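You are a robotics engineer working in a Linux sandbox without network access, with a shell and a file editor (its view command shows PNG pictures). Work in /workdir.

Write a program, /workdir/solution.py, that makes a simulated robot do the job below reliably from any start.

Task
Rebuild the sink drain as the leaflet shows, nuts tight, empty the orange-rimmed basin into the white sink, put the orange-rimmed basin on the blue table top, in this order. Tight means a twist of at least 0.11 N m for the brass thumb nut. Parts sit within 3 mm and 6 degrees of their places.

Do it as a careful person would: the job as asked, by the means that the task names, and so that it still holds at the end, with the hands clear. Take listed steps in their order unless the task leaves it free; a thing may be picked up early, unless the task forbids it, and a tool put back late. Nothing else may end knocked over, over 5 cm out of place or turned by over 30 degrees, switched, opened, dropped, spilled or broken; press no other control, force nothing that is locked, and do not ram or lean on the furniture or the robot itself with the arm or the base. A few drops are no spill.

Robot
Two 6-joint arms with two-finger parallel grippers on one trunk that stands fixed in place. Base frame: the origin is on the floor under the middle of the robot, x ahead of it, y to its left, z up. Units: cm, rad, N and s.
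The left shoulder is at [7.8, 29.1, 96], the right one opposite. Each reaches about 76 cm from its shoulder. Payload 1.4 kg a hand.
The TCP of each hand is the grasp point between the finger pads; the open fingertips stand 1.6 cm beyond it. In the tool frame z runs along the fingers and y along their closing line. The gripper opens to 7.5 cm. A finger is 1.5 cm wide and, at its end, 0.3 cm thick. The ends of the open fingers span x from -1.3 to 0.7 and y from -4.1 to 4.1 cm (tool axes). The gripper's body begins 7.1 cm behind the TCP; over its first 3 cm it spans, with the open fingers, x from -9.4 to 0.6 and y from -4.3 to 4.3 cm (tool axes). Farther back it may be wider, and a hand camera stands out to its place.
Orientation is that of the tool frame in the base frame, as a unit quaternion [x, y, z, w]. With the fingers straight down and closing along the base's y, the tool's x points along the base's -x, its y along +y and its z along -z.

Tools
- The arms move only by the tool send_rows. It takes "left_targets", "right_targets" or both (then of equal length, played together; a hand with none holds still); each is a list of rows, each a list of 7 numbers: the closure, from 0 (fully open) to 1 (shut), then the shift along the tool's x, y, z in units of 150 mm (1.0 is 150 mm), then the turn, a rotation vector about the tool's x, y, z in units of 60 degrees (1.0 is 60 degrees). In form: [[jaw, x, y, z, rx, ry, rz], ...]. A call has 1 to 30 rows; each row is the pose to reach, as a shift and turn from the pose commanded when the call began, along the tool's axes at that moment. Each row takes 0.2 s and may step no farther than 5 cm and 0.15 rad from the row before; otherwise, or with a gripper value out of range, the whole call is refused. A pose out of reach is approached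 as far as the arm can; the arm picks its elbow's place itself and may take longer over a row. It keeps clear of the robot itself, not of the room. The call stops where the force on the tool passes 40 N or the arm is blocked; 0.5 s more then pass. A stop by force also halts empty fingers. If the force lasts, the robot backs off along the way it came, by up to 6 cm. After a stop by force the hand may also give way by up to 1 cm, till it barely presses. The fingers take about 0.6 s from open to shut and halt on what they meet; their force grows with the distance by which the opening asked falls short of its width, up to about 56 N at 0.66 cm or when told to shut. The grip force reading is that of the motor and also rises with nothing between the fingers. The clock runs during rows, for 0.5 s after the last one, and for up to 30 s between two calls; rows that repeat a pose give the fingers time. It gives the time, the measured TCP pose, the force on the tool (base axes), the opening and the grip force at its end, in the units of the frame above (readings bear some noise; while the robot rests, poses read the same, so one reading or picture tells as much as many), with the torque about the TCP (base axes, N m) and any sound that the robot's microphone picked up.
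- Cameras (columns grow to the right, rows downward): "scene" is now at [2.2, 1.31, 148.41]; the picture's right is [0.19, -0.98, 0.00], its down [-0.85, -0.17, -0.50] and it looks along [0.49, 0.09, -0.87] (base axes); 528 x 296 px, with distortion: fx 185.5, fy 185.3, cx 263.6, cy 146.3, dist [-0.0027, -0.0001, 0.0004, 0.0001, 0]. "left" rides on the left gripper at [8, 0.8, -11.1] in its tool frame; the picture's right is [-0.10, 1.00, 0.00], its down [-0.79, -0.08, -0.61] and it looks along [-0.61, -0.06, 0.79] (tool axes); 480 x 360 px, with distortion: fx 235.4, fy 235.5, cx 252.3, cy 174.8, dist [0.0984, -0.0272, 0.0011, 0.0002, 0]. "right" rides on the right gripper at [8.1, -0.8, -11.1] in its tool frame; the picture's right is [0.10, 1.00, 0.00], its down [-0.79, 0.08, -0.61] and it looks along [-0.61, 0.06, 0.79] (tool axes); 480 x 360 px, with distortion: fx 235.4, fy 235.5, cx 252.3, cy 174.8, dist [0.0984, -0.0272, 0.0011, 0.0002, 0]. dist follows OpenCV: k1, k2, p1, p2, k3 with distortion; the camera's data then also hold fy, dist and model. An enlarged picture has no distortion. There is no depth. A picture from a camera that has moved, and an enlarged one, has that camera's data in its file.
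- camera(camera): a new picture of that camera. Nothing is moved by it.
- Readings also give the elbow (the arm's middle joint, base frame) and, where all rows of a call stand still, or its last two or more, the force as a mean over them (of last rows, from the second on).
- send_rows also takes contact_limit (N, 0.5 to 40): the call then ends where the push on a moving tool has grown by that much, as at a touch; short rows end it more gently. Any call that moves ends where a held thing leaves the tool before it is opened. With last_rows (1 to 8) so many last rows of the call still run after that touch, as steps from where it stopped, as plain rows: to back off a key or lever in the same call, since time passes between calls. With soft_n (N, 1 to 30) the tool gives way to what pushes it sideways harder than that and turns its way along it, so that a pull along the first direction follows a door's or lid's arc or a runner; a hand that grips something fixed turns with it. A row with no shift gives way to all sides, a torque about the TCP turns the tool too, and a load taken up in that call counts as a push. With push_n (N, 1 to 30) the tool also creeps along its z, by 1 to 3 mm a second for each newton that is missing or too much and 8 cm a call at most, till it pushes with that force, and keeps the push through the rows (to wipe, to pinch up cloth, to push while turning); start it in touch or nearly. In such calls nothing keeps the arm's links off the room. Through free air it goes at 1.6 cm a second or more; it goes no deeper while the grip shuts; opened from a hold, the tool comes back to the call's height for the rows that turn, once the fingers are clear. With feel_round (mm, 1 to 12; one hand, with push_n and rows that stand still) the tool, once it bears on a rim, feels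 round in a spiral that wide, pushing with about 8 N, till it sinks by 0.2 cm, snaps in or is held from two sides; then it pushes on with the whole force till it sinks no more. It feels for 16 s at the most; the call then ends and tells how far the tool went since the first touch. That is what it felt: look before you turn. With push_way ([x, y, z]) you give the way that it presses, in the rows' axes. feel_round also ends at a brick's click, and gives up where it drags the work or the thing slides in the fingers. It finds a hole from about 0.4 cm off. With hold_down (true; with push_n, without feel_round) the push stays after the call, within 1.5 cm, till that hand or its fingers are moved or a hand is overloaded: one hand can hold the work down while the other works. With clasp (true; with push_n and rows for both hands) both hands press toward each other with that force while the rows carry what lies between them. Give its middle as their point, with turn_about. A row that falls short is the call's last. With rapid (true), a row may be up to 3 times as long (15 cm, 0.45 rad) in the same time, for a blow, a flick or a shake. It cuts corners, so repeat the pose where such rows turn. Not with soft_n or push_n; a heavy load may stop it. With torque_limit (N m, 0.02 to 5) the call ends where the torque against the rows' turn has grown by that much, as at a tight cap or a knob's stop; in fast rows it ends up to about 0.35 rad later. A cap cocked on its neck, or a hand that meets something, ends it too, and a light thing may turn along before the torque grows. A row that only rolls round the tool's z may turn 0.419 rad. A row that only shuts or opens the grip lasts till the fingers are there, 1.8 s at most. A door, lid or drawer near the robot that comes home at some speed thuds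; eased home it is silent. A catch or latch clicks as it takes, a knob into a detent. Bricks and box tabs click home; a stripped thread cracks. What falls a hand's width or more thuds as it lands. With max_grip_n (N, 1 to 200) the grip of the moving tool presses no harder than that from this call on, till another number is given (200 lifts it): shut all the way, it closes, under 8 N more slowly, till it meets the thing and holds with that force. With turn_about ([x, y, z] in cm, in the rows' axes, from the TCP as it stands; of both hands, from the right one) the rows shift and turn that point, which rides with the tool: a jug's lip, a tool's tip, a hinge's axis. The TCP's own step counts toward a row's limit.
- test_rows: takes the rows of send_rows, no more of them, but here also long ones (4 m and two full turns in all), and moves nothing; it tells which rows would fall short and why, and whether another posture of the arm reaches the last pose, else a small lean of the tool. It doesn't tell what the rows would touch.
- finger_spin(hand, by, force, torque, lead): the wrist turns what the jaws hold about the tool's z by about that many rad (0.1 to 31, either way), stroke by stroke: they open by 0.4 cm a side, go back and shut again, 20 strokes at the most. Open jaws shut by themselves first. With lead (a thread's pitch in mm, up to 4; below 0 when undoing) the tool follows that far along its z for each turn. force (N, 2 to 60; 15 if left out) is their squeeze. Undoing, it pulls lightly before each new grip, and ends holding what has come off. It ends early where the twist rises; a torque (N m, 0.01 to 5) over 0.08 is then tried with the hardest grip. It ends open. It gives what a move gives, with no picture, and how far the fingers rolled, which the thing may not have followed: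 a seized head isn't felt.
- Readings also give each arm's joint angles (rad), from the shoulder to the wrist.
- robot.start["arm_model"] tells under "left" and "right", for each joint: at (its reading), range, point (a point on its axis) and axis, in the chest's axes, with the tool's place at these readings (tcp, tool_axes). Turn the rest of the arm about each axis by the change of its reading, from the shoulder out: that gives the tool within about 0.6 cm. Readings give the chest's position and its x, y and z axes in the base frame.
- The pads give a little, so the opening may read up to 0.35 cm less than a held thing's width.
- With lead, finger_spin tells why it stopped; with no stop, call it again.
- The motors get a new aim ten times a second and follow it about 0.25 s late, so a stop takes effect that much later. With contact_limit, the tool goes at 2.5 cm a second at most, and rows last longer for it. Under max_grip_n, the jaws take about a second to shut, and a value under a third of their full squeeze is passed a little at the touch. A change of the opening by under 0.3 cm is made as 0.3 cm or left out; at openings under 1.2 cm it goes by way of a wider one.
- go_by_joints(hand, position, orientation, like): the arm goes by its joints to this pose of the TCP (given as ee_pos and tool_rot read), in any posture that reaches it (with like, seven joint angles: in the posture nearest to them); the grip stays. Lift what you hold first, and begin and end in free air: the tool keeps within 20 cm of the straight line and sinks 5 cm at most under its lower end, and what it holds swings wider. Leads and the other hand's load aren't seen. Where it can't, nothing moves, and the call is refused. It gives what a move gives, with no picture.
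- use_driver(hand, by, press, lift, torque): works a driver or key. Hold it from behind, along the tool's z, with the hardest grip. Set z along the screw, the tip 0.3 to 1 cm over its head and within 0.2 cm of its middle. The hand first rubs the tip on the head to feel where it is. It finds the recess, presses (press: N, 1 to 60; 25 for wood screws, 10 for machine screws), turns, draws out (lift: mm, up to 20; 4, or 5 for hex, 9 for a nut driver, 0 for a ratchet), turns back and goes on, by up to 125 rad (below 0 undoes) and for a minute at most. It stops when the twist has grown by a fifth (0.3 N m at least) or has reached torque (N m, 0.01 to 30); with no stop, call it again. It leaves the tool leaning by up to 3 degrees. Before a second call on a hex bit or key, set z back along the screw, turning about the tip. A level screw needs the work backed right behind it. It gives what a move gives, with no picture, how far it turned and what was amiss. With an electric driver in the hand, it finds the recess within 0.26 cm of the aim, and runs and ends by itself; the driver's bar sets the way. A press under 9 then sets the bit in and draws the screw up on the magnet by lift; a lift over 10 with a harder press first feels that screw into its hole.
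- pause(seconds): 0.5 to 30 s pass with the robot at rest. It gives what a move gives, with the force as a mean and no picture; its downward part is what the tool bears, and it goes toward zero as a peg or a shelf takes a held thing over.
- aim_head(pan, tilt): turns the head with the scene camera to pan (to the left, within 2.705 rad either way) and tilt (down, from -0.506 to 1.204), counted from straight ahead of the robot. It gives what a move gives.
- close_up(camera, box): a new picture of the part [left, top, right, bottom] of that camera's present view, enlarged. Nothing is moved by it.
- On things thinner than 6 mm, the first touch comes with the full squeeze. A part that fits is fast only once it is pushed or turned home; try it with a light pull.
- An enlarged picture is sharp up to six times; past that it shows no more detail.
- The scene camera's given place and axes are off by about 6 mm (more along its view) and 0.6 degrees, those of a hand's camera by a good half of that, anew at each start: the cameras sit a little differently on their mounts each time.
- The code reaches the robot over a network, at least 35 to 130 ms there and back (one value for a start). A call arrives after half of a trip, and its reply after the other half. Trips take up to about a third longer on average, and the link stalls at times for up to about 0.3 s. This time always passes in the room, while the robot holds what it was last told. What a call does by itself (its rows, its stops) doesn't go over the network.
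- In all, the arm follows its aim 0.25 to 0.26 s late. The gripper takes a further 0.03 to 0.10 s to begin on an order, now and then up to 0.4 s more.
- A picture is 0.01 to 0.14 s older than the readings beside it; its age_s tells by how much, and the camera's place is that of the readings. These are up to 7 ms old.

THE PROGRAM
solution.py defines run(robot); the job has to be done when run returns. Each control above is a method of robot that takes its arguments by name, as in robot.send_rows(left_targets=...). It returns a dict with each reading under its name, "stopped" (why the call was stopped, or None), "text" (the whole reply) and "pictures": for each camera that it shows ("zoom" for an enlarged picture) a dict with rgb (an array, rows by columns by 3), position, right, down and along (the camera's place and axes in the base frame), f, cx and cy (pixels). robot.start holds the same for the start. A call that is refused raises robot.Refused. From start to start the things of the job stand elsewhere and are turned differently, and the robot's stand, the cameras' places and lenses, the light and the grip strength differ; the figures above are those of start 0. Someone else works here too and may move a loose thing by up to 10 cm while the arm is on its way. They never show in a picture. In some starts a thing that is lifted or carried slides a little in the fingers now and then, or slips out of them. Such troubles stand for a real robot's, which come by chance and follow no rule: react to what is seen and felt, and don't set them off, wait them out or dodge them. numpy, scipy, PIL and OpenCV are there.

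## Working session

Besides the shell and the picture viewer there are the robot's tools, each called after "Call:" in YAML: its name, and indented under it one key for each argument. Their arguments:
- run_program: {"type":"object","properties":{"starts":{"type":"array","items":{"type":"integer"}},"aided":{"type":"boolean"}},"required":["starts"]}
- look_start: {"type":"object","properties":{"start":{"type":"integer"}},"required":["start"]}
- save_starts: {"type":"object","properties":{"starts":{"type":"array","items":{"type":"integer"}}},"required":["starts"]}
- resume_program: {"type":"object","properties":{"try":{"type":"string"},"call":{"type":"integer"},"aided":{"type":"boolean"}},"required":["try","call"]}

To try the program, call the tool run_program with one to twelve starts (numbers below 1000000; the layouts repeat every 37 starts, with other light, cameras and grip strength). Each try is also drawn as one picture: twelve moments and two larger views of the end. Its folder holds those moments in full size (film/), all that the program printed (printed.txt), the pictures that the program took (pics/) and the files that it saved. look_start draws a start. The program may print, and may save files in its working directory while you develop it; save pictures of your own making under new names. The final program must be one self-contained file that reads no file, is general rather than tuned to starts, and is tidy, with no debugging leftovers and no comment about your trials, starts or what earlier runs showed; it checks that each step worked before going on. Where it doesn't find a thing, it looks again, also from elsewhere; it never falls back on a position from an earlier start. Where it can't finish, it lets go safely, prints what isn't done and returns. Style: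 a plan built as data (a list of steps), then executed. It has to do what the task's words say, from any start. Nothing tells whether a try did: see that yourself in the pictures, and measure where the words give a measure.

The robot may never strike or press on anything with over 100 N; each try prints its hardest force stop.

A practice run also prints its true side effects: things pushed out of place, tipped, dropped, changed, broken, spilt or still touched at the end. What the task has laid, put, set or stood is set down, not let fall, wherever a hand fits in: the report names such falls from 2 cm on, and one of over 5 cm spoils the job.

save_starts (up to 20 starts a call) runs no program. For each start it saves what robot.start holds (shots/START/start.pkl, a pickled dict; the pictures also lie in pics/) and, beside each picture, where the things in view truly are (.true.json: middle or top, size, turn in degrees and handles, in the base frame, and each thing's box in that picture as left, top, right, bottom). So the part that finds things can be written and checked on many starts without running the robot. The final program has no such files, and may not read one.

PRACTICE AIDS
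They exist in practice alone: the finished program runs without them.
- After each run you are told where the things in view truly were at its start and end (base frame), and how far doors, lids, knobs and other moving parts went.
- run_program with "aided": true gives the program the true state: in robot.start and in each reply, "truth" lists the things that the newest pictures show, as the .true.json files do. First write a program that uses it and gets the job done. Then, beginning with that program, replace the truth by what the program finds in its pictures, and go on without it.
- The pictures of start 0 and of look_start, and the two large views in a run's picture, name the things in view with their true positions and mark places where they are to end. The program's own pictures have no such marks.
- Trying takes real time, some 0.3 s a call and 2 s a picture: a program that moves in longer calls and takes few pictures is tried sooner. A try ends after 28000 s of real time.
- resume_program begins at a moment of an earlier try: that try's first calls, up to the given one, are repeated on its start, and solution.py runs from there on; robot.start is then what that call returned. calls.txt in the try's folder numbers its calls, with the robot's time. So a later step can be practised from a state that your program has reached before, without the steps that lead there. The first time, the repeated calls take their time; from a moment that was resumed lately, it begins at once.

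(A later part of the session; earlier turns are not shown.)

```bash
cd /workdir/dev; sed -n 1,380p src/e_parts.py
```

```text
# ------------------------------------------------------------------ choosing grips

LEANS = np.r_[-0.35, -0.25, -0.15, np.arange(-0.05, 0.71, 0.05)]
TURNS = np.arange(-1.6, 1.61, 0.2)      # of the hand's heading, from the line of the arm
NEVER = 1000.0


def shown(hand, kind, pose, foot):
    """How far a part lies beyond what the chest hides from the hand's camera at a pose."""
    return past_chest(pose(hand.mount.p), foot) - PARTS[kind].radius


def strain(site, hand, kind, pose, foot):
    """How awkward it is to have the hand at this pose on a part; NEVER if it cannot be there."""
    room = hand.room(pose)
    if room > 0.02:
        room = min(room, hand.room(pose.shifted(UP * (PARTS[kind].height + 2.5))))
    if room <= 0.02:
        return NEVER
    gap = max(PARTS[kind].free_gap, PARTS[kind].grip_gap)
    clear = min(site.clearance(pose, gap, but=foot), site.wrist_clearance(hand, pose))
    if clear < -0.1:
        return NEVER
    eye = pose(hand.mount.p) + UP
    sight = foot + np.linspace(0.15, 0.8, 8)[:, None] * (eye - foot)
    turned = wrap(heading_of(pose) - hand.bearing(foot))
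    again = sum(ramp(abs(wrap(heading_of(pose) - heading_of(past))), 0.8, 0.0)
                for past in hand.failed if level_distance(past.p, foot) < 6.0)
    hidden = 0.6 * ramp(site.off_parts(sight, but=foot), 1.5, -0.5) + ramp(shown(hand, kind, pose, foot), 2.5, 1.5)
    tight = 1.5 * ramp(room, 0.25, 0.02) ** 2 + 2.0 * ramp(clear, 2.0, -0.1) ** 2
    return float(tight + hidden + again + 0.15 * turned ** 2)


def at_studs(site, pose, gap):
    """How awkward it is to have the fingers so near to the drain's studs."""
    return 3.0 * ramp(site.bore_clearance(pose, gap)[1], 0.6, -0.2)


def holding(held, foot, heading):
    """The hand's pose that has a held part upright at a place."""
    R = swing(FINGERS_DOWN @ held.axis, UP) @ FINGERS_DOWN
    R = rot_z(heading - heading_of(Pose(R=R))) @ R
    return Pose(foot - R @ held.p, R)


def headings_at(hand, kind, held, foot, keyed):
    """The headings that a part may be set down with; the grate's holes must meet the studs."""
    if not (keyed and kind == "grate"):
        return hand.bearing(foot) + TURNS
    turned = wrap(np.pi / 2 - (holding(held, foot, 0.0) @ held).yaw - hand.bearing(foot), np.pi)
    return hand.bearing(foot) + np.array([turned, turned - np.copysign(np.pi, turned)])


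def way_in(site, hand, kind, held, target):
    """The best way to put a part in as it is held: its strain, the heading, and the height to let go at."""
    part, best = PARTS[kind], (NEVER, 0.0, 0.0)
    gap = part.grip_gap - 0.45 if part.hollow else 2.4 if kind == "ball" else part.free_gap
    level, least = holding(held, target, hand.bearing(target)), 0.3 if part.back else -0.05
    drop = next((d for d in np.arange(0.1, part.drop + 0.01, 0.1)
                 if site.bore_clearance(level.shifted(UP * (part.seat + d)), gap)[0] > least), None)
    if drop is None:
        return best
    drop = max(drop, 3.0) if kind == "ball" else drop
    for heading in headings_at(hand, kind, held, target, True):
        pose = holding(held, target + UP * (part.seat + drop), heading)
        cost = strain(site, hand, kind, pose, target) + 0.3 * drop
        if cost < best[0] and hand.room(pose.shifted(UP * (3.5 - part.seat - drop))) > 0.02:
            best = min(best, (cost + at_studs(site, pose, gap), heading, part.seat + drop))
    return best


def ball_holds(held):
    """A ball is the same at any lean of the fingers."""
    centre = held(BALL_RADIUS * UP)
    return [Pose(centre, hand_axes(0.0, lean).T) @ Pose(-BALL_RADIUS * UP) for lean in LEANS[4:]]


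def best_grip(site, hand, kind, place, target):
    """The best grip on a part, with which it can be put in if a target is given: its strain, heading and lean."""
    best = (NEVER, 0.0, 0.0)
    for lean in sorted(LEANS, key=lambda lean: abs(lean - 0.35)):
        awkward, onward = 4.0 * (lean - 0.35) ** 2, None
        for heading in hand.bearing(place.p) + TURNS:
            pose = place.with_yaw(0.0) @ grip_pose(kind, heading, lean)
            cost = awkward + strain(site, hand, kind, pose, place.p)
            if cost < best[0] and level_distance(place.p, site.drain) < 7.0:
                cost += at_studs(site, pose, PARTS[kind].free_gap)
            if cost < best[0] and target is not None and kind != "ball":
                if onward is None or kind == "grate":
                    onward = way_in(site, hand, kind, pose.inverse() @ place, target)[0]
                cost += onward
            best = min(best, (cost, heading, lean))
    return best


def best_hand(site, kind, place, target=None):
    """The hand that grips a part best, and that grip; None if neither can."""
    grips = [(best_grip(site, hand, kind, place, target), hand) for hand in site.hands.values()]
    grip, hand = min(grips, key=lambda choice: choice[0][0])
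    return (hand, grip) if grip[0] < NEVER else None


# ------------------------------------------------------------------ taking a part

def askew(site, kind, foot):
    """Whether a part lies down in the bore, where the fingers can get into it."""
    return PARTS[kind].hollow and level_distance(foot, site.drain) < 1.5 and foot[2] < FLOOR_Z - 0.8


def spot_near(view, kind, foot, reach):
    """Where the picture has a part's colour, within reach of where its foot is thought to be."""
    places = grid(foot[:2] - 12, foot[:2] + 12, foot[2], 0.2)
    spot, score = best_patch(places, patch_scores(view, kind, places) * (level_distance(places, foot) < reach))
    return spot if score > 0.4 else foot


def sight_part(site, hand, kind, place, spread):
    """The pose of a part that stands near a place, from the hand's camera; None if it is not there."""
    part = PARTS[kind]
    if askew(site, kind, place.p):
        return Pose(sight_drain(site, hand, hand.look(drum(site.drain, 6.0, 1.5)), site.drain) + (part.seat + 0.3) * UP)
    view = hand.look(drum(place.p, part.radius + 0.5 + 3 * spread, part.height))
    guess = Pose(spot_near(view, kind, place.p, 3.5), place.R) if spread > 0.5 else place
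    others = [drum_solid(Pose(foot), PARTS[other].radius, PARTS[other].height)
              for other, foot in site.loose if level_distance(foot, place.p) > part.radius + 1.5]
    fits = (fit(view, kind, guess, min(spread, most), tilt, lambda points: ~hidden_by(others, view.camera.p, points))
            for most, tilt in ((0.5, 0.03), (1.0, 0.03), (0.5, 0.2)))
    found = next((one for one in fits if one.good(0.45 if kind in ("ring", "ball") or spread < 0.5 else 0.6)), None)
    if found is None or spread > 0.5 and true_tilt(view, kind, found.pose) > 0:
        return None
    if kind != "grate":
        return found.pose
    holes = find_holes(view, found.pose)
    return None if holes is None else found.pose.with_yaw(holes)


def sight_held(hand, view):
    """Bring up to date how the part sits in the hand.  True if the picture shows it."""
    still, slid = (fit(view, hand.load, view.tool @ hand.held, spread, 1e-3 if hand.load == "ball" else tilt)
                   for spread, tilt in ((0.08, 0.012), (0.5, 0.15)))
    found = slid if slid.support > still.support + 0.15 else still
    if found.good(0.4):
        holes = find_holes(view, found.pose) if hand.load == "grate" else None
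        hand.held = view.tool.inverse() @ (found.pose if holes is None else found.pose.with_yaw(holes))
    return found.good(0.4)


def across(hand, point):
    """The direction in which the arm's first joint moves a point outward."""
    return hand.side * rot_z(hand.bearing(point))[:, 1]


def come_over(site, kind, index, target):
    """Choose a hand and a grip, and bring that hand over a loose part.  Gives them and the part's pose."""
    part, place = PARTS[kind], Pose(site.loose[index][1])
    for _ in range(3):
        choice = best_hand(site, kind, place, target) or best_hand(site, kind, place)
        if choice is None:
            raise Trouble("no hand can grip the %s" % kind)
        hand, (_, heading, lean) = choice
        hand.ask_gap(part.free_gap)
        pose = place.with_yaw(0.0) @ grip_pose(kind, heading, lean)
        pose = site.raised(hand, pose.shifted(across(hand, place.p)), max(place.p[2] + part.height, FLOOR_Z) + 3.2)
        while shown(hand, kind, pose, place.p) < 2.5:
            pose = pose.shifted([0.4, 0.0, 0.2])
        site.travel(hand, pose)
        seen = sight_part(site, hand, kind, place, 1.0)
        if seen is None:
            if kind in HULLS:
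                stand_up(site, kind, index)
            raise Trouble("the %s does not stand where it was seen" % kind)
        site.loose[index] = (kind, seen.p)
        pose = seen.with_yaw(0.0) @ grip_pose(kind, heading, lean)
        cost = strain(site, hand, kind, pose, seen.p)
        if kind == "grate" and abs(wrap(seen.yaw - place.yaw, np.pi)) > 0.1 or cost >= NEVER:
            place = Pose(seen.p, rot_z(seen.yaw))
            continue
        return hand, heading, lean, seen
    raise Trouble("no grip on the %s was found" % kind)


def take(site, kind, index, target):
    """Grip a loose part and lift it.  Gives the hand that has it."""
    part = PARTS[kind]
    hand, heading, lean, place = come_over(site, kind, index, target)

    def grip():
        level = Pose(place.p) if place.tilt < 0.08 else place.with_yaw(0.0)
        return level @ grip_pose(kind, heading, lean)

    top = max(part.height, FLOOR_Z - place.p[2]) - part.ends
    for height, slant in ((2.2, 0.6), (1.4, 0.35), (0.8, 0.15), (0.3, 0.0)):
        hand.creep(grip().shifted(UP * (top + height) + slant * across(hand, place.p)))
        if height == 0.8 and shown(hand, kind, hand.goal, place.p) > 1.5:
            place = sight_part(site, hand, kind, place, 0.3)
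            if place is None:
                raise Trouble("the %s is not where it was seen" % kind)
    for height in np.linspace(top + 0.3, -part.press, int((top + 2 * part.press) / 0.8) + 2)[1:]:
        miss = hand.creep(grip().shifted(UP * height), gain=(0.5, 0.5, 0.3))
    if miss[2] < -0.4 - part.press and not askew(site, kind, place.p):
        raise Trouble("the fingers did not get down to the %s" % kind)
    hand.load, hand.held = kind, hand.pose().inverse() @ place
    hand.held.p[1] = -0.5 * part.height * hand.held.axis[1]
    hand.set_gap(part.grip_gap, max_grip_n=200)
    if not hand.holds():
        raise Trouble("the fingers missed the %s" % kind)
    del site.loose[index]
    lift = max(2.0, FLOOR_Z + 2.0 - place.p[2]) * UP
    hand.move(grip().shifted(lift), 4.0, rest=1)
    if not hand.holds():
        raise Trouble("the %s slipped out of the fingers" % kind)
    sight_held(hand, hand.look(drum(place.p + lift - 0.4 * UP, part.radius + 1.2, part.height)))
    return hand


def free_part(hand):
    """Loosen the fingers, higher up if something is in their way."""
    part, gaps = PARTS[hand.load], [PARTS[hand.load].free_gap]
    if hand.load == "ball":     # slowly, lest it be flicked away; in the cup the fingers shut again behind it
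        gaps = [1.95, 2.35, 1.2 if hand.goal(TIP)[2] < FLOOR_Z - 1.0 else part.free_gap]
    for _ in range(3):
        for gap in gaps:
            hand.set_gap(gap)
        if not hand.holds():
            return
        hand.set_gap(part.grip_gap)
        hand.creep(hand.goal.shifted(0.5 * UP))
    raise Trouble("the fingers do not come free of the %s" % hand.load)


def let_go(site, hand, height):
    """Free the part and draw the fingers up to a height."""
    if hand.load is not None:
        free_part(hand)
    hand.load = None
    site.rise(hand, height)


def set_aside(site, hand, target=None):
    """Stand the held part on the sink's floor, where it can be gripped anew for putting it in."""
    kind, part = hand.load, PARTS[hand.load]
    choices = []
    for angle in np.radians([180, 150, 210, 120, 240, 90, 270, 65]):
        foot = site.drain + (FLANGE_RADIUS + 1.6 + part.radius) * rot_z(angle)[:, 0]
        body = drum(foot, part.radius, part.height)
        if min(site.off_furniture(body), site.off_parts(body) - 1.5) > 1.0:
            cost, heading = min((strain(site, hand, kind, holding(hand.held, foot, h), foot), h)
                                for h in headings_at(hand, kind, hand.held, foot, False))
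            if cost < NEVER:
                yaw = (holding(hand.held, foot, heading) @ hand.held).yaw
                onward = best_hand(site, kind, Pose(foot, rot_z(yaw)), target) if target is not None else None
                choices.append((cost + (20.0 if onward is None else onward[1][0]), heading, foot))
    if not choices:
        raise Trouble("there is no place to set the %s down" % kind)
    _, heading, foot = min(choices, key=lambda choice: choice[0])
    site.travel(hand, holding(hand.held, foot + 2.2 * UP + 0.6 * across(hand, foot), heading))
    sight_held(hand, hand.look(drum(foot + 2.2 * UP, part.radius + 1.8, part.height)))
    for height, slant, gain in ((1.4, 0.3, 0.5), (0.7, 0.1, 0.5), (0.25, 0.0, 0.3), (-0.15, 0.0, 0.0)):
        hand.creep(holding(hand.held, foot + height * UP + slant * across(hand, foot), heading), hand.held.p, gain)
    let_go(site, hand, FLOOR_Z + part.height + 3.0)
    site.loose.append((kind, foot))


# ------------------------------------------------------------------ standing a fallen part up

LEAN_RANGE = (-0.55, 0.72)        # of fingers whose ends are at the table
WAISTS = {"cup": 2.0, "funnel": 3.05, "nut": 0.7}       # how far from its foot a fallen part is gripped


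def resting(kind, R, spot):
    """The pose of a part so turned that rests on the ground, its middle over a spot."""
    return Pose(spot - R @ HULLS[kind].mean(0) * [1, 1, 0] - (HULLS[kind] @ R[2]).min() * UP, R)


def over_ground(pose, spot):
    return pose.shifted(UP * max(0.0, spot[2] + 0.1 - pose(finger_points(4.0))[:, 2].min()))


def sight_fallen(site, kind, spot, pointing):
    """The pose of a part that has fallen over near a spot, or None.

    Where its ends look alike, the one nearer to the given direction is taken for its top.
    """
    view = site.go_above(spot).look(drum(spot, PARTS[kind].radius + 4.0, PARTS[kind].height))
    spot = spot_near(view, kind, spot, 5.0)
    upright = fit(view, kind, Pose(spot), 0.5, 0.03)
    tilt = true_tilt(view, kind, upright.pose) if upright.good() else LYING[kind]
    if tilt != LYING[kind]:
        return resting(kind, rot_y(tilt), upright.pose.p) if tilt > 0 else None
    yaws = [pointing + yaw for yaw in np.arange(-3, 3, 0.4) if kind == "funnel" or abs(yaw) < 1.5]
    ways = [rot_z(yaw) @ rot_y(LYING[kind]) for yaw in yaws] + [rot_y(np.pi)]
    found = max((fit(view, kind, resting(kind, R, spot), 0.5, (0.15, 0.02)) for R in ways), key=lambda one: one.support)
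    return found.pose if found.good(0.5) else None


def turning_grips(hand, kind, place, spot):
    """Grips across a fallen part: the hand's pose, its lean, and the lean that brings the part nearest to upright."""
    pointing = np.arctan2(place.axis[1], place.axis[0])
    ways = [(pointing, place.tilt), (pointing + np.pi, -place.tilt)]
    if place.tilt > 2.5:
        ways = [(heading, tilt) for heading in hand.bearing(spot) + TURNS for tilt in (np.pi, -np.pi)]
    pads = TIP - min(0.9, 0.4 * PARTS[kind].radius) * np.array([0.4, 0.0, 1.0])
    return [(over_ground(Pose(place(WAISTS[kind] * UP), hand_axes(heading, lean)) @ Pose(-pads), spot),
             lean, np.clip(lean + tilt, *LEAN_RANGE))
            for heading, tilt in ways for lean in np.linspace(*LEAN_RANGE, 14)]


def turning_place(site, hand, name, lean):
    """A free spot on the table and a heading at which the hand can lean as asked, and far the other way too."""
    def cost(spot, heading):
        strains = [strain(site, hand, name, over_ground(Pose(spot, hand_axes(heading, one)) @ Pose(-TIP), spot), spot)
                   for one in (lean, *LEAN_RANGE)]
        return strains[0] + np.minimum(strains, 5.0).sum()

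    low = (max(30.0, site.drain[0] - TABLE_FRONT + 10.0), site.drain[1] + SINK_OUTER[1] + 7.0)
    spots = [spot for spot in grid(low, (48.0, site.drain[1] + TABLE_SIDE - 12.0), TABLE_Z, 3.0).reshape(-1, 3)
             if min(site.off_parts(spot[None]), site.off_furniture(spot[None])) > PARTS[name].radius + 3.0]
    return min(((cost(spot, heading), heading, spot) for spot in spots for heading in hand.bearing(spot) + TURNS[2::3]),
               key=lambda choice: choice[0], default=(NEVER, None, None))


def turn_over(site, kind, place, spot):
    """Grip a fallen part with the fingers leaning one way, and set it down with them leaning the other.

    Gives its pose as it is let go, and the spot under it.
    """
    hand, name = site.hands["left"], "fallen cup" if kind == "cup" else kind
    cost, grip, lean = min(((strain(site, hand, name, pose, spot) - 8.0 * abs(last - first), pose, last)
                            for pose, first, last in turning_grips(hand, kind, place, spot)),
                           key=lambda choice: choice[0])
    more, heading, goal = turning_place(site, hand, name, lean)
    if max(cost, more) > NEVER / 2:
        raise Trouble("the fallen %s cannot be turned upright" % kind)
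    size = 2 * PARTS[kind].radius
    hand.ask_gap(PARTS[name].free_gap)
    site.travel(hand, grip.shifted(UP * (size + 2.0) + 0.8 * across(hand, spot)))
    for height in np.linspace(size + 1.0, -0.15, int(size) + 4):
        slant = 0.2 * max(0.0, height - size / 2)
        hand.creep(grip.shifted(UP * height + slant * across(hand, spot)), gain=(0.5, 0.5, 0.3))
        if height == size + 1.0:
            seen = fit(hand.look(drum(spot, size / 2 + 2.0, size)), kind, place, 0.5, 0.02)
            if seen.good(0.5):
                grip, place = grip.shifted(seen.pose.p - place.p), seen.pose
    hand.load, hand.held = name, hand.pose().inverse() @ place
    hand.set_gap(PARTS[name].grip_gap, max_grip_n=200)
    try:
        hand.move(grip.shifted(2.5 * UP), 4.0)
        turned = resting(kind, hand_axes(heading, lean) @ hand.held.R, goal)
        site.travel(hand, over_ground(turned @ hand.held.inverse(), goal).shifted(2.5 * UP), 9.0)
        for height in (0.7, 0.6, 0.5, 0.4, 0.3):
            hand.creep(hand.goal.shifted(-height * UP), gain=(0.5, 0.5, 0.3))
    finally:
        hand.set_gap(PARTS[name].free_gap)
        hand.load = None
        site.rise(hand, TABLE_Z + size + 2.0)
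    return turned, goal


def stand_up(site, kind, index):
    """If a loose part lies on its side or stands on its head, turn it bit by bit till it is upright."""
    spot, pointing = site.loose[index][1], site.hands["left"].bearing(site.loose[index][1]) + np.pi
    for _ in range(6):
        place = sight_fallen(site, kind, spot, pointing)
        if place is None:
            return
        spot = np.r_[place(HULLS[kind].mean(0))[:2], spot[2]]
        del site.loose[index]
        turned, spot = turn_over(site, kind, place, spot)
        site.loose.insert(index, (kind, spot))
        pointing = np.arctan2(turned.axis[1], turned.axis[0])


# ------------------------------------------------------------------ putting a part in

def sight_drain(site, hand, view, drain):
    """Where the drain is for this picture, the arm's small errors being different in each posture."""
    solids = []
    if hand.load is not None:
```

```bash
cd /workdir/dev; sed -n 380,710p src/e_parts.py; cat src/g_plan.py
```

```text
    if hand.load is not None:
        part = PARTS[hand.load]
        solids = [drum_solid(view.tool @ hand.held, part.radius + 0.1, part.height * (hand.load != "grate") + 0.4)]
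    found = fit(view, "flange", Pose(drain), 0.3, 0.01, lambda points: ~hidden_by(solids, view.camera.p, points))
    return found.pose.p if found.good(0.5, 0.3) and norm(found.pose.p - site.drain) < 1.2 else drain


# where a part that is caught on its way in is tried next: shifts from its place, x along the hand's heading
ASIDES = np.vstack([np.zeros(3), circle(0.27, n=6)[[3, 0, 4, 1, 2, 5]], circle(0.5, n=8)[[4, 0, 6, 2, 5, 1, 3, 7]]])


def lower_to(hand, pose_at, height, last):
    """Lower the held part from one height to another.  Gives the height at which it is caught before that, or None."""
    kind = hand.load
    while height > last + 0.01:
        height = max(last, height - (0.5 if height > PARTS[kind].entry - 0.4 else 1.0))
        miss = hand.creep(pose_at(height), hand.held.p, (0.5, 0.5, 0.3))
        if not hand.holds():
            raise Trouble("the %s slipped out of the fingers" % kind)
        if miss[2] < -0.45:
            return height - miss[2] if height - miss[2] > last + 0.6 or kind == "nut" else None
    return None


def lower_in(site, hand, offset, heading, last):
    """Bring the held part over its place and down to a height; where it is caught, lift it and try a little aside."""
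    kind, part, drain, aside = hand.load, PARTS[hand.load], site.drain, ASIDES[0]

    def pose_at(height, slant=0.0):
        turned = min(headings_at(hand, kind, hand.held, drain, True), key=lambda h: abs(h - heading))
        foot = drain + offset + rot_z(heading) @ aside + height * UP + slant * across(hand, drain)
        return holding(hand.held, foot, turned if kind == "grate" else heading)

    start, seen = max(part.entry, STUD_TOP - 0.6), False
    site.travel(hand, pose_at(start + 3.0, 1.0))
    for height, slant in ((2.3, 0.75), (1.7, 0.55), (1.2, 0.35), (0.8, 0.18), (0.45, 0.0)):
        hand.creep(pose_at(start + height, slant), hand.held.p)
        if height in (1.7, 0.8):
            body = drum(drain + offset + UP * (start + height), part.radius, part.height)
            view = hand.look(np.vstack([drum(drain, 6.0, 0.0), body]))
            seen |= sight_held(hand, view)
            drain = sight_drain(site, hand, view, drain)
    if not seen:
        raise Trouble("the %s is not seen in the fingers" % kind)
    caught = lower_to(hand, pose_at, start + 0.45, last)
    for aside in ASIDES[1:]:
        if caught is None:
            break
        hand.move(pose_at(caught + 1.6), 4.0)
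        for height in (1.0, 0.6, 0.25):
            hand.creep(pose_at(caught + height), hand.held.p)
        caught = lower_to(hand, pose_at, caught + 0.25, last)
    if caught is not None:
        site.rise(hand, pose_at(start + 2.0)(TIP)[2])
        raise Trouble("the %s does not go in" % kind)
    if kind == "ball":
        for gain in (0.6, 0.6, 0.0):
            hand.creep(pose_at(last), hand.held.p, (gain, gain, 0.0))


def in_sight(drain, steps, eye, points):
    """Which points the drain's steps do not hide."""
    seen = np.ones(len(points), bool)
    for radius, z in steps:
        share = (drain[2] + z - points[:, 2:]) / (eye[2] - points[:, 2:])
        seen &= (share[:, 0] <= 0) | (level_distance(points + share * (eye - points), drain) < radius - 0.05)
    return seen


def ball_in_cup(view, drain):
    """How far the ball lies from the drain's axis, by where the picture has its orange disc; None if nowhere."""
    middle = drain + (PARTS["ball"].seat + BALL_RADIUS) * UP
    places = grid(middle[:2] - 0.9, middle[:2] + 0.9, middle[2], 0.04).reshape(-1, 1, 3)
    out = BALL_RADIUS * circle(1.0, n=36) @ swing(UP, unit(view.camera.p - middle)).T
    seen = in_sight(drain, BORE + [CUP_MOUTH], view.camera.p, (places + out).reshape(-1, 3)).reshape(len(places), -1)
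    inner, outer = (ramp(hue(view.colours_at(places + share * out))[0], -0.3, 0.5) for share in (0.82, 1.07))
    scores = ((inner - outer) * seen).sum(1) / np.maximum(seen.sum(1), 18)
    weights = np.clip(scores - 0.9 * scores.max(), 0, None)
    return weights @ places[:, 0] / weights.sum() - middle if scores.max() > 0.28 else None


def sight_in_drain(site, hand, kind, offset):
    """A part's pose from its seat, if the hand's camera shows it in or on the drain; else None."""
    part = PARTS[kind]
    view = hand.look(drum(site.drain, 7.0, 1.5))
    drain = sight_drain(site, hand, view, site.drain)
    seat = drain + offset + part.seat * UP

    def fitted(foot, spread, tilt):
        return fit(view, kind, Pose(foot), spread, tilt, lambda points: in_sight(drain, BORE, view.camera.p, points))

    if kind == "ball":
        off = ball_in_cup(view, drain)
        if off is not None:
            return Pose(off)
    else:
        found = fitted(seat, 0.2, 0.04)
        if found.good(0.6, 0.15):
            return found.pose.shifted(-seat)
    places = grid(drain[:2] - 13, drain[:2] + 13, FLOOR_Z, 0.2)
    allowed = (level_distance(places, drain) < 7.5) & (level_distance(places, drain - offset) > 2.0)
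    guesses = [seat + height * UP for height in np.linspace(0.6, part.entry - part.seat + 0.3, 3)]
    guesses.append(best_patch(places, patch_scores(view, kind, places) * allowed)[0])
    found = max((fitted(foot, 0.6, 0.25) for foot in guesses), key=lambda one: one.support * (one.seen > 0.3))
    return found.pose.shifted(-seat) if found.good() else None


def is_seated(kind, off):
    """Whether a pose from a part's seat is as near as a picture can tell."""
    return (off is not None and off.tilt < (0.09 if kind in ("ring", "nut") else 0.05)
            and (-0.75 if kind == "nut" else -0.25) < off.p[2] < 0.65
            and level_distance(off.p, 0.0) < (1.0 if kind == "ball" else 0.5))


def look_into_drain(site, kind, offset):
    """A part's pose from its seat, seen from another side too if need be; None if it is not there."""
    seat, off = site.drain + offset + PARTS[kind].seat * UP, None
    if kind == "ball":
        return sight_in_drain(site, site.go_above(seat), kind, offset)
    hand = site.hands["left" if seat[1] > 0 else "right"]
    for way in ((0.0, 1.0, 23.0), (0.6 * hand.side, 0.95, 23.0)):
        if not is_seated(kind, off) and site.go_to_see(hand, seat, *way):
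            off = sight_in_drain(site, hand, kind, offset) or off
    return off


def seat_held(site, hand, offset, regrip):
    """Put the held part in and check how it sits, or set it aside for another grip."""
    kind, target = hand.load, site.drain + offset
    holds = ball_holds(hand.held) if kind == "ball" else [hand.held]
    (cost, heading, last), held = min(((way_in(site, hand, kind, h, target), h) for h in holds), key=lambda way: way[0])
    if cost >= NEVER or regrip:
        set_aside(site, hand, target)
        raise Trouble("the %s needs another grip" % kind)
    hand.held = held
    lower_in(site, hand, offset, heading, last)
    let_go(site, hand, FLOOR_Z + 6.0)
    if kind != "ball" and not is_seated(kind, sight_in_drain(site, hand, kind, offset)):
        raise Trouble("the %s is not seated" % kind)


def take_up(site, kind, offset, doubt):
    """Get a part into a hand, and give that hand; None if the part, being in doubt, is found to be seated."""
    site.survey()
    off = look_into_drain(site, kind, offset) if doubt and site.misses(kind) else None
    if is_seated(kind, off):
        return None
    if off is not None and kind in ("funnel", "sieve") and level_distance(off.p, 0.0) < 1.2 and off.p[2] < 1.8:
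        nudge_in(site, kind, off)
        raise Trouble("the %s hangs in the drain" % kind)
    if off is not None:
        site.loose.append((kind, site.drain + offset + PARTS[kind].seat * UP + off.p))
    if not any(other == kind for other, _ in site.loose):
        site.search(kind)
    choices = [(level_distance(foot, site.drain), k) for k, (other, foot) in enumerate(site.loose) if other == kind]
    if not choices:
        raise Trouble("the %s was not found" % kind)
    index = min(choices)[1]
    if askew(site, kind, site.loose[index][1]):
        set_aside(site, take(site, kind, index, None), site.drain + offset)
        index = len(site.loose) - 1
    return take(site, kind, index, site.drain + offset)


def put_in(site, kind, offset=MIDDLE, finish=None):
    """Fetch a part, seat it at an offset from the drain's middle and finish the work on it; try again if need be."""
    hand, tries = None, 0
    for one in site.hands.values():
        one.failed = []
    for failures in range(7):
        try:
            if hand is None:
                hand, tries = take_up(site, kind, offset, failures > 0), 0
            if hand is not None:
                tries += 1
                seat_held(site, hand, offset, tries > 2)
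            if finish is not None:
                finish(site, offset)
            return site.fitted.append(kind)
        except Trouble as trouble:
            if failures == 6:
                raise
            print("Going at it again, as %s." % trouble)
            hand = None
            for one in site.hands.values():
                one.failed.append(one.goal)
                if one.holds():
                    hand = one
                else:
                    let_go(site, one, one.goal(TIP)[2] + 2.0 * (one.goal(TIP)[2] < 82))


# ------------------------------------------------------------------ nudging a part in the drain

def on_top(top, heading, aside, height=0.0):
    """The shut fingers' pose on a point, swung so that their ends move aside more than what is above them."""
    pose = Pose(top + 0.3 * UP + 0.1 * rot_z(heading)[:, 0], hand_axes(heading, 0.35)) @ Pose(-TIP)
    return pose.turned(turn(np.cross(aside, UP) / 4.8), top + 5.1 * UP).shifted(height * UP)


def rub(site, kind, spot, begin, end):
    """Press the shut fingers lightly on a spot of a part, given from the drain, and draw them across it."""
    drain = site.drain

    def cost(hand, heading):
        return (max(strain(site, hand, kind, on_top(drain + spot, heading, aside, height), drain)
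                    for aside, height in ((begin, 0.0), (end, 0.0), (begin, 5.0)))
                + at_studs(site, on_top(drain + spot, heading, begin), 0.0) + 0.01 * norm(hand.goal.p - drain))

    hand, heading = min(((hand, heading) for hand in site.hands.values() for heading in hand.bearing(drain) + TURNS),
                        key=lambda choice: cost(*choice))
    if cost(hand, heading) >= NEVER:
        raise Trouble("no hand reaches the %s in the drain" % kind)
    hand.ask_gap(0.0)
    site.travel(hand, on_top(drain + spot, heading, begin, 7.6).shifted(0.8 * across(hand, drain)))
    for height, slant in ((6.8, 0.55), (6.0, 0.35), (5.0, 0.15), (4.0, 0), (3.0, 0), (2.0, 0), (1.2, 0), (0.55, 0)):
        hand.creep(on_top(drain + spot, heading, begin, height).shifted(slant * across(hand, drain)))
        if height == 6.0:
            drain = sight_drain(site, hand, hand.look(drum(drain, 6.0, 1.5)), drain)
    free_lag = hand.lag.copy()
    for aside in [begin] * 2 + list(np.linspace(begin, end, int(norm(end - begin) / 0.25) + 2)) + [end]:
        height = hand.pose()(TIP)[2] - on_top(drain + spot, heading, aside)(TIP)[2]
        hand.creep(on_top(drain + spot, heading, aside, max(height - 0.22, -0.6)), gain=(0.3, 0.3, 0.0))
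    hand.lag += 0.6 * (free_lag - hand.lag)     # the press bends the arm outward, and it springs back
    for lift in (0.3, 0.9):
        hand.creep(on_top(drain + spot, heading, end, height + lift), gain=(0.3, 0.3, 0.0))
    site.rise(hand, FLOOR_Z + 4.0)


def nudge_in(site, kind, off):
    """Draw a part that hangs on the bore's mouth toward the middle, by its high side."""
    part = PARTS[kind]
    high = unit((off.p - part.radius * off.axis) * [1, 1, 0])
    spot = off.with_yaw(0.0)((part.radius - 0.7) * high + part.height * UP) + part.seat * UP
    rub(site, kind, spot, 0.3 * high, -0.6 * high)


def roll_ball(site, off):
    """Roll the ball to the cup's middle under the fingers' ends, which must go twice as far."""
    way = -unit(off)
    rub(site, "ball", (PARTS["ball"].seat + 2 * BALL_RADIUS) * UP,
        -way * min(norm(off), 0.55), way * min(max(norm(off), 2 * norm(off) - 0.55), 0.6))


def centre_ball(site, offset):
    """The ball rolls about in the cup as it lands: see where it lies, and roll it to the middle."""
    for tries_left in range(8, -1, -1):
        off = look_into_drain(site, "ball", offset)
        if not is_seated("ball", off):
            raise Trouble("the ball is not seen in the cup")
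        if norm(off.p) < np.interp(tries_left, (0, 5), (0.27, 0.15)):
            return
        if tries_left:
            roll_ball(site, off.p)
    print("The ball lies in the cup, but %.0f mm off its middle." % (10 * norm(off.p)))


# ------------------------------------------------------------------ tightening a nut

PITCH = 0.08
NUT_GRIP = 26.0         # N; the fingers then slip on the nut long before its thread can strip
NUT_TORQUE = 0.2        # N m


def best_stroke(site, foot):
    """The hand, lean and headings of the widest clockwise stroke about a stud."""
    best = (0.0,)
    for hand in site.hands.values():
        for lean in (0.3, 0.22, 0.38, 0.14, 0.46):
            run = []
            for heading in hand.bearing(foot) + np.arange(1.4, -1.41, -0.1):
                pose = grip_pose("nut", heading, lean).shifted(foot)
                free = hand.room(pose) > 0.08 and site.clearance(pose, 3.2) > 1.2
                run = run + [heading] if free else []
                merit = 0.1 * len(run) - 2 * abs(lean - 0.3) + 0.3 * (hand.name == "left")
                if len(run) > 5 and merit > best[0]:
                    best = (merit, hand, lean, run)
    if len(best) == 1:
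        raise Trouble("no hand can turn the nut")
    return best[1:]


def run_down(hand, pose_at, headings):
    """Turn the nut between the fingers, stroke by stroke, till it twice resists the given torque."""
    turned, stops = 0.0, 0
    while stops < 2:
        if turned > 2 * np.pi * 10:
            raise Trouble("the nut does not get tight")
        poses = [pose_at(heading, -min(0.5, PITCH * turned / (2 * np.pi))) for heading in headings]
        hand.ask_gap(PARTS["nut"].free_gap)
        back = [pose for pose, heading in zip(poses, headings) if heading > heading_of(hand.goal)][::-1]
        hand.follow([hand.goal] + (back or poses[:1]), 12.0)
        hand.creep(poses[0])
        hand.ask_gap(0.0)
        whole = hand.follow(poses, 12.0, max_grip_n=NUT_GRIP, torque_limit=NUT_TORQUE)
        if not 1.3 < hand.gap < 2.0:
            raise Trouble("the nut is not between the fingers")
        turned += headings[0] - heading_of(hand.pose())
        stops = 0 if whole else stops + 1


def tighten(site, offset):
    """Bring a hand down over the nut on a stud, and turn it tight."""
    part, drain = PARTS["nut"], site.drain
    hand, lean, headings = best_stroke(site, drain + offset - 0.3 * UP)
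    middle = headings[len(headings) // 2]

    def pose_at(heading, height, slant=0.0):
        foot = drain + offset + UP * (part.seat + height) + slant * across(hand, drain)
        return grip_pose("nut", heading, lean).shifted(foot)

    hand.ask_gap(part.free_gap)
    site.travel(hand, pose_at(middle, 3.4, 0.8))
    for height, slant in ((2.5, 0.5), (1.8, 0.25), (1.2, 0.1), (0.6, 0.0), (0.0, 0.0)):
        miss = hand.creep(pose_at(middle, height, slant))
        if height == 1.8:
            drain = sight_drain(site, hand, hand.look(drum(drain, 6.0, 1.5)), drain)
    try:
        if miss[2] < -0.6:
            raise Trouble("the fingers did not get down to the nut")
        run_down(hand, pose_at, headings)
    finally:
        hand.set_gap(part.free_gap, max_grip_n=200)
        site.rise(hand, FLOOR_Z + 6.0)


# ------------------------------------------------------------------ the plan

def clear_hands(site):
    for hand in site.hands.values():
        site.park(hand)


PLAN = [
    ("find the drain", find_drain, ()),
    ("calibrate the right arm", calibrate, ("right",)),
    ("calibrate the left arm", calibrate, ("left",)),
    ("put in the trap cup", put_in, ("cup",)),
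    ("put in the float ball and centre it", put_in, ("ball", MIDDLE, centre_ball)),
    ("put in the seal ring", put_in, ("ring",)),
    ("put in the dip funnel", put_in, ("funnel",)),
    ("put in the hair sieve", put_in, ("sieve",)),
    ("put on the grate", put_in, ("grate",)),
    ("put on the first nut and tighten it", put_in, ("nut", STUDS[0], tighten)),
    ("put on the second nut and tighten it", put_in, ("nut", STUDS[1], tighten)),
    ("empty the basin into the sink", empty_basin, ()),
    ("put the basin on the table top", put_basin_down, ()),
    ("take the hands away", clear_hands, ()),
]


def give_up(site):
    """Set down whatever is held, and take the hands away."""
    for hand in site.hands.values():
        try:
            if hand.name == "right":
                set_basin_down(site)
            if hand.holds():
                set_aside(site, hand)
            hand.load = None
            site.park(hand)
        except Trouble as trouble:
            print("The %s hand is not clear: %s." % (hand.name, trouble))


def run(robot):
    site = Site(robot)
    for done, (_, step, arguments) in enumerate(PLAN):
        try:
            step(site, *arguments)
        except Exception as trouble:        # whatever it is, the hands must not stay as they are
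            give_up(site)
            print("Stopped, as %s.  Not done: %s." % (trouble, "; ".join(name for name, *_ in PLAN[done:])))
            return
```

```bash
cd /workdir; cmp solution.py dev/sol_v56.py && echo same
```

```text
same
```

Call:
run_program:
  starts: [28,29,30,31,32,33,34,35]

```text
start 28: the program ran to its end; ended at 1081 s after 529 calls; force stops 0; side effects: none; picture: runs/058_start28/film.png
truly, at the start (base frame, cm): teal trap cup middle [62.5, 22.0, 76.0], turned -40.0 degrees; orange float ball middle [41.5, 28.7, 75.1], turned 20.0 degrees; black seal ring middle [56.7, 44.7, 74.4], turned 28.0 degrees; blue dip funnel middle [36.6, 13.7, 75.7], turned -23.0 degrees; yellow hair sieve middle [52.6, 18.4, 74.7], turned 89.0 degrees; cream drain grate middle [40.1, 48.4, 75.1], turned 159.0 degrees; brass thumb nut middle [30.5, 22.7, 74.7], turned 65.0 degrees; brass thumb nut middle [48.5, 27.6, 74.7], turned -31.0 degrees; orange-rimmed basin middle [44.8, -47.1, 79.8], turned 13.0 degrees; blue table top top [62.9, -5.0, 74.0], turned -90.0 degrees; grey ball rest middle [35.9, 28.0, 74.2], turned -90.0 degrees
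truly, at the end (base frame, cm): orange float ball middle [51.9, -5.2, 60.8], turned 44.0 degrees; black seal ring middle [51.8, -5.0, 64.5], turned -37.0 degrees; blue dip funnel middle [52.0, -4.9, 64.0], turned -37.0 degrees; yellow hair sieve middle [51.9, -5.1, 65.5], turned 65.0 degrees; cream drain grate middle [51.8, -5.0, 67.5], turned 91.0 degrees; brass thumb nut middle [51.9, -8.9, 67.5], turned -20.0 degrees; brass thumb nut middle [51.9, -1.1, 67.5], turned -85.0 degrees; orange-rimmed basin middle [44.3, -47.4, 79.8], turned 10.0 degrees; blue table top top [62.9, -5.0, 74.0], turned -90.0 degrees; grey ball rest middle [35.9, 28.0, 74.2], turned -90.0 degrees

start 29: the program ran to its end; ended at 1137 s after 542 calls; force stops 0; side effects: none; picture: runs/058_start29/film.png
truly, at the start (base frame, cm): teal trap cup middle [22.9, 41.3, 76.0], turned 79.0 degrees; orange float ball middle [29.6, 48.4, 75.1], turned -13.0 degrees; black seal ring middle [43.0, 48.2, 74.4], turned -53.0 degrees; blue dip funnel middle [44.3, 30.3, 75.7], turned -76.0 degrees; yellow hair sieve middle [29.8, 23.3, 74.7], turned -5.0 degrees; cream drain grate middle [34.0, 35.7, 75.1], turned -93.0 degrees; brass thumb nut middle [22.8, 22.1, 74.7], turned -172.0 degrees; brass thumb nut middle [40.8, 23.3, 74.7], turned 166.0 degrees; orange-rimmed basin middle [43.5, -35.2, 79.8], turned 4.0 degrees; blue table top top [52.9, 0.0, 74.0], turned -90.0 degrees; grey ball rest middle [25.9, 33.0, 74.2], turned -90.0 degrees
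truly, at the end (base frame, cm): teal trap cup middle [41.9, 0.0, 61.3], turned -42.0 degrees; orange float ball middle [41.8, 0.0, 60.8], turned -94.0 degrees; black seal ring middle [41.8, -0.1, 64.5], turned -141.0 degrees; blue dip funnel middle [41.9, -0.1, 64.0], turned -128.0 degrees; yellow hair sieve middle [41.9, -0.1, 65.5], turned -7.0 degrees; cream drain grate middle [41.9, 0.1, 67.5], turned -88.0 degrees; brass thumb nut middle [41.9, -3.9, 67.5], turned 75.0 degrees; brass thumb nut middle [41.9, 3.9, 67.5], turned 124.0 degrees; orange-rimmed basin middle [43.4, -35.7, 79.8], turned 2.0 degrees; blue table top top [52.9, 0.0, 74.0], turned -90.0 degrees; grey ball rest middle [25.9, 33.0, 74.2], turned -90.0 degrees
truly, parts that move: long wall tap lever turns from 0 (shut) to 80 (open) degrees: 0 at the start, 0 to 0 on the way, 0 at the end
Going at it again, as the cup needs another grip.
Going at it again, as the nut does not stand where it was seen.

start 30: the program ran to its end; ended at 1086 s after 534 calls; force stops 0; side effects: spilled 4 ml or g; picture: runs/058_start30/film.png
truly, at the start (base frame, cm): teal trap cup middle [46.2, 35.0, 76.0], turned 76.0 degrees; orange float ball middle [47.9, 29.0, 75.1], turned -114.0 degrees; black seal ring middle [37.0, 25.1, 74.4], turned -66.0 degrees; blue dip funnel middle [62.0, 30.9, 75.7], turned 77.0 degrees; yellow hair sieve middle [57.2, 41.7, 74.7], turned 90.0 degrees; cream drain grate middle [42.1, 48.1, 75.1], turned 23.0 degrees; brass thumb nut middle [40.4, 31.8, 74.7], turned -117.0 degrees; brass thumb nut middle [32.3, 45.1, 74.7], turned 148.0 degrees; orange-rimmed basin middle [48.6, -35.4, 79.8], turned 97.0 degrees; blue table top top [62.9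, 5.0, 74.0], turned -90.0 degrees; grey ball rest middle [35.9, 38.0, 74.2], turned -90.0 degrees
truly, at the end (base frame, cm): teal trap cup middle [51.9, 5.0, 61.3], turned 59.0 degrees; black seal ring middle [51.8, 4.8, 64.5], turned -30.0 degrees; blue dip funnel middle [51.8, 4.9, 64.0], turned 37.0 degrees; yellow hair sieve middle [51.8, 4.9, 65.5], turned 36.0 degrees; cream drain grate middle [51.9, 5.1, 67.5], turned -90.0 degrees; brass thumb nut middle [51.9, 8.9, 67.5], turned -167.0 degrees; brass thumb nut middle [51.9, 1.1, 67.5], turned 70.0 degrees; orange-rimmed basin middle [48.1, -36.2, 79.8], turned 92.0 degrees; blue table top top [62.9, 5.0, 74.0], turned -90.0 degrees; grey ball rest middle [35.9, 38.0, 74.2], turned -90.0 degrees

start 31: the program ran to its end; ended at 1198 s after 601 calls; force stops 0; side effects: none; picture: runs/058_start31/film.png
truly, at the start (base frame, cm): teal trap cup middle [39.6, 44.8, 76.0], turned -149.0 degrees; orange float ball middle [36.5, 22.1, 75.1], turned 113.0 degrees; black seal ring middle [29.9, 42.3, 74.4], turned -136.0 degrees; blue dip funnel middle [52.4, 24.4, 75.7], turned -137.0 degrees; yellow hair sieve middle [37.0, 33.4, 74.7], turned -13.0 degrees; cream drain grate middle [52.5, 38.9, 75.1], turned 76.0 degrees; brass thumb nut middle [21.7, 29.5, 74.7], turned 102.0 degrees; brass thumb nut middle [23.7, 22.5, 74.7], turned -26.0 degrees; orange-rimmed basin middle [59.3, -36.2, 79.8], turned -90.0 degrees; blue table top top [52.9, 0.0, 74.0], turned -90.0 degrees; grey ball rest middle [25.9, 33.0, 74.2], turned -90.0 degrees
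truly, at the end (base frame, cm): teal trap cup middle [41.9, 0.1, 61.3], turned -179.0 degrees; orange float ball middle [41.9, 0.1, 60.8], turned 117.0 degrees; black seal ring middle [42.0, 0.0, 64.5], turned 107.0 degrees; blue dip funnel middle [41.8, -0.1, 64.0], turned -169.0 degrees; yellow hair sieve middle [41.9, 0.0, 65.5], turned -59.0 degrees; cream drain grate middle [41.8, 0.1, 67.5], turned 89.0 degrees; brass thumb nut middle [41.9, -3.9, 67.5], turned 80.0 degrees; brass thumb nut middle [41.9, 3.9, 67.5], turned -30.0 degrees; orange-rimmed basin middle [59.2, -37.2, 79.8], turned -93.0 degrees; blue table top top [52.9, 0.0, 74.0], turned -90.0 degrees; grey ball rest middle [25.9, 33.0, 74.2], turned -90.0 degrees
truly, parts that move: long wall tap lever turns from 0 (shut) to 80 (open) degrees: 0 at the start, 0 to 0 on the way, 0 at the end
Going at it again, as the nut does not stand where it was seen.
Going at it again, as the fingers did not get down to the nut.

start 32: the program ran to its end; ended at 1162 s after 555 calls; force stops 0; side effects: none; picture: runs/058_start32/film.png
truly, at the start (base frame, cm): teal trap cup middle [49.5, 34.0, 76.0], turned 175.0 degrees; orange float ball middle [32.7, 15.2, 75.1], turned -28.0 degrees; black seal ring middle [51.3, 24.4, 74.4], turned -7.0 degrees; blue dip funnel middle [62.3, 15.2, 75.7], turned -62.0 degrees; yellow hair sieve middle [40.7, 16.9, 74.7], turned 90.0 degrees; cream drain grate middle [66.5, 26.3, 75.1], turned 73.0 degrees; brass thumb nut middle [50.3, 12.4, 74.7], turned -115.0 degrees; brass thumb nut middle [31.5, 41.8, 74.7], turned 171.0 degrees; orange-rimmed basin middle [53.9, -46.9, 79.8], turned -27.0 degrees; blue table top top [62.9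, -10.0, 74.0], turned -90.0 degrees; grey ball rest middle [35.9, 23.0, 74.2], turned -90.0 degrees
truly, at the end (base frame, cm): teal trap cup middle [52.0, -10.0, 61.3], turned 148.0 degrees; orange float ball middle [51.9, -10.1, 60.8], turned -34.0 degrees; yellow hair sieve middle [52.0, -10.0, 65.5], turned 71.0 degrees; cream drain grate middle [51.9, -9.9, 67.5], turned 88.0 degrees; brass thumb nut middle [51.9, -6.1, 67.5], turned -152.0 degrees; brass thumb nut middle [51.9, -13.9, 67.5], turned 43.0 degrees; orange-rimmed basin middle [53.9, -48.7, 79.8], turned -36.0 degrees; blue table top top [62.9, -10.0, 74.0], turned -90.0 degrees; grey ball rest middle [35.9, 23.0, 74.2], turned -90.0 degrees
truly, parts that move: long wall tap lever turns from 0 (shut) to 80 (open) degrees: 0 at the start, 0 to 0 on the way, 0 at the end
Going at it again, as the basin slid in the fingers.

start 33: the program ran to its end; ended at 1175 s after 568 calls; force stops 0; side effects: none; picture: runs/058_start33/film.png
truly, at the start (base frame, cm): teal trap cup middle [18.8, 19.0, 76.0], turned -146.0 degrees; orange float ball middle [41.0, 25.7, 75.1], turned -98.0 degrees; black seal ring middle [25.6, 45.1, 74.4], turned -106.0 degrees; blue dip funnel middle [50.4, 13.6, 75.7], turned -108.0 degrees; yellow hair sieve middle [45.6, 32.4, 74.7], turned -56.0 degrees; cream drain grate middle [32.6, 31.5, 75.1], turned 98.0 degrees; brass thumb nut middle [33.7, 17.8, 74.7], turned 90.0 degrees; brass thumb nut middle [20.7, 34.1, 74.7], turned 143.0 degrees; orange-rimmed basin middle [45.5, -45.0, 79.8], turned 86.0 degrees; blue table top top [47.9, -5.0, 74.0], turned -90.0 degrees; grey ball rest middle [20.9, 28.0, 74.2], turned -90.0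 degrees
truly, at the end (base frame, cm): teal trap cup middle [36.9, -4.9, 61.3], turned -148.0 degrees; orange float ball middle [36.8, -5.0, 60.8], turned -129.0 degrees; black seal ring middle [36.8, -5.1, 64.5], turned 109.0 degrees; blue dip funnel middle [36.8, -5.2, 64.0], turned -137.0 degrees; yellow hair sieve middle [36.8, -5.1, 65.5], turned -109.0 degrees; cream drain grate middle [36.9, -5.1, 67.5], turned 92.0 degrees; brass thumb nut middle [36.9, -8.9, 67.5], turned -1.0 degrees; brass thumb nut middle [36.9, -1.1, 67.5], turned 172.0 degrees; orange-rimmed basin middle [45.7, -45.6, 79.8], turned 82.0 degrees; blue table top top [47.9, -5.0, 74.0], turned -90.0 degrees; grey ball rest middle [20.9, 28.0, 74.2], turned -90.0 degrees
truly, parts that move: long wall tap lever turns from 0 (shut) to 80 (open) degrees: 0 at the start, 0 to 0 on the way, 0 at the end
Going at it again, as the nut slipped out of the fingers.
Going at it again, as the nut slipped out of the fingers.
Going at it again, as the nut does not stand where it was seen.

start 34: the program ran to its end; ended at 1040 s after 491 calls; force stops 0; side effects: none; picture: runs/058_start34/film.png
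truly, at the start (base frame, cm): teal trap cup middle [40.2, 32.5, 76.0], turned -18.0 degrees; orange float ball middle [49.0, 18.2, 75.1], turned 153.0 degrees; black seal ring middle [31.9, 45.8, 74.4], turned 179.0 degrees; blue dip funnel middle [54.6, 24.7, 75.7], turned -98.0 degrees; yellow hair sieve middle [24.4, 25.6, 74.7], turned -79.0 degrees; cream drain grate middle [51.0, 42.9, 75.1], turned 163.0 degrees; brass thumb nut middle [41.1, 22.6, 74.7], turned 119.0 degrees; brass thumb nut middle [34.4, 20.2, 74.7], turned -101.0 degrees; orange-rimmed basin middle [42.7, -39.7, 79.8], turned 158.0 degrees; blue table top top [52.9, 0.0, 74.0], turned -90.0 degrees; grey ball rest middle [25.9, 33.0, 74.2], turned -90.0 degrees
truly, at the end (base frame, cm): teal trap cup middle [41.8, -0.1, 61.3], turned -35.0 degrees; orange float ball middle [41.8, 0.2, 60.8], turned -167.0 degrees; black seal ring middle [41.7, -0.1, 64.5], turned 82.0 degrees; blue dip funnel middle [41.8, -0.1, 64.0], turned -132.0 degrees; yellow hair sieve middle [41.8, -0.1, 65.5], turned -69.0 degrees; cream drain grate middle [41.9, -0.1, 67.5], turned 92.0 degrees; brass thumb nut middle [41.9, -3.9, 67.5], turned 68.0 degrees; brass thumb nut middle [41.9, 3.9, 67.5], turned -158.0 degrees; orange-rimmed basin middle [42.7, -40.1, 79.8], turned 156.0 degrees; blue table top top [52.9, 0.0, 74.0], turned -90.0 degrees; grey ball rest middle [25.9, 33.0, 74.2], turned -90.0 degrees
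truly, parts that move: long wall tap lever turns from 0 (shut) to 80 (open) degrees: 0 at the start, 0 to 0 on the way, 0 at the end
Going at it again, as the sieve does not stand where it was seen.

start 35: the program ran to its end; ended at 197 s after 125 calls; force stops 0; side effects: none; picture: runs/058_start35/film.png
truly, at the start (base frame, cm): teal trap cup middle [30.0, 36.0, 76.0], turned -106.0 degrees; orange float ball middle [56.8, 27.0, 75.1], turned -14.0 degrees; black seal ring middle [34.3, 22.8, 74.4], turned -153.0 degrees; blue dip funnel middle [58.6, 36.6, 75.7], turned -139.0 degrees; yellow hair sieve middle [49.8, 34.7, 74.7], turned 89.0 degrees; cream drain grate middle [47.1, 25.0, 75.1], turned 173.0 degrees; brass thumb nut middle [43.9, 40.9, 74.7], turned -107.0 degrees; brass thumb nut middle [39.9, 39.3, 74.7], turned 152.0 degrees; orange-rimmed basin middle [56.2, -38.9, 79.8], turned -152.0 degrees; blue table top top [62.9, 0.0, 74.0], turned -90.0 degrees; grey ball rest middle [35.9, 33.0, 74.2], turned -90.0 degrees
truly, at the end (base frame, cm): teal trap cup middle [51.9, 0.0, 61.3], turned -168.0 degrees; orange float ball middle [51.6, 0.5, 60.8], turned -30.0 degrees; black seal ring middle [34.3, 22.8, 74.4], turned -153.0 degrees; blue dip funnel middle [58.6, 36.6, 75.7], turned -139.0 degrees; yellow hair sieve middle [49.8, 34.7, 74.7], turned 89.0 degrees; cream drain grate middle [47.1, 25.0, 75.1], turned 173.0 degrees; brass thumb nut middle [43.9, 40.9, 74.7], turned -107.0 degrees; brass thumb nut middle [39.9, 39.3, 74.7], turned 152.0 degrees; orange-rimmed basin middle [56.2, -38.9, 79.8], turned -152.0 degrees; blue table top top [62.9, 0.0, 74.0], turned -90.0 degrees; grey ball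 rest middle [35.9, 33.0, 74.2], turned -90.0 degrees
Going at it again, as no hand can look straight down on the part.
Going at it again, as no hand can look straight down on the part.
Going at it again, as no hand can look straight down on the part.
Going at it again, as no hand can look straight down on the part.
Going at it again, as no hand can look straight down on the part.
Going at it again, as no hand can look straight down on the part.
Stopped, as no hand can look straight down on the part.  Not done: put in the float ball and centre it; put in the seal ring; put in the dip funnel; put in the hair sieve; put on the grate; put on the first nut and tighten it; put on the second nut and tighten it; empty the basin into the sink; put the basin on the table top; take the hands away.
```

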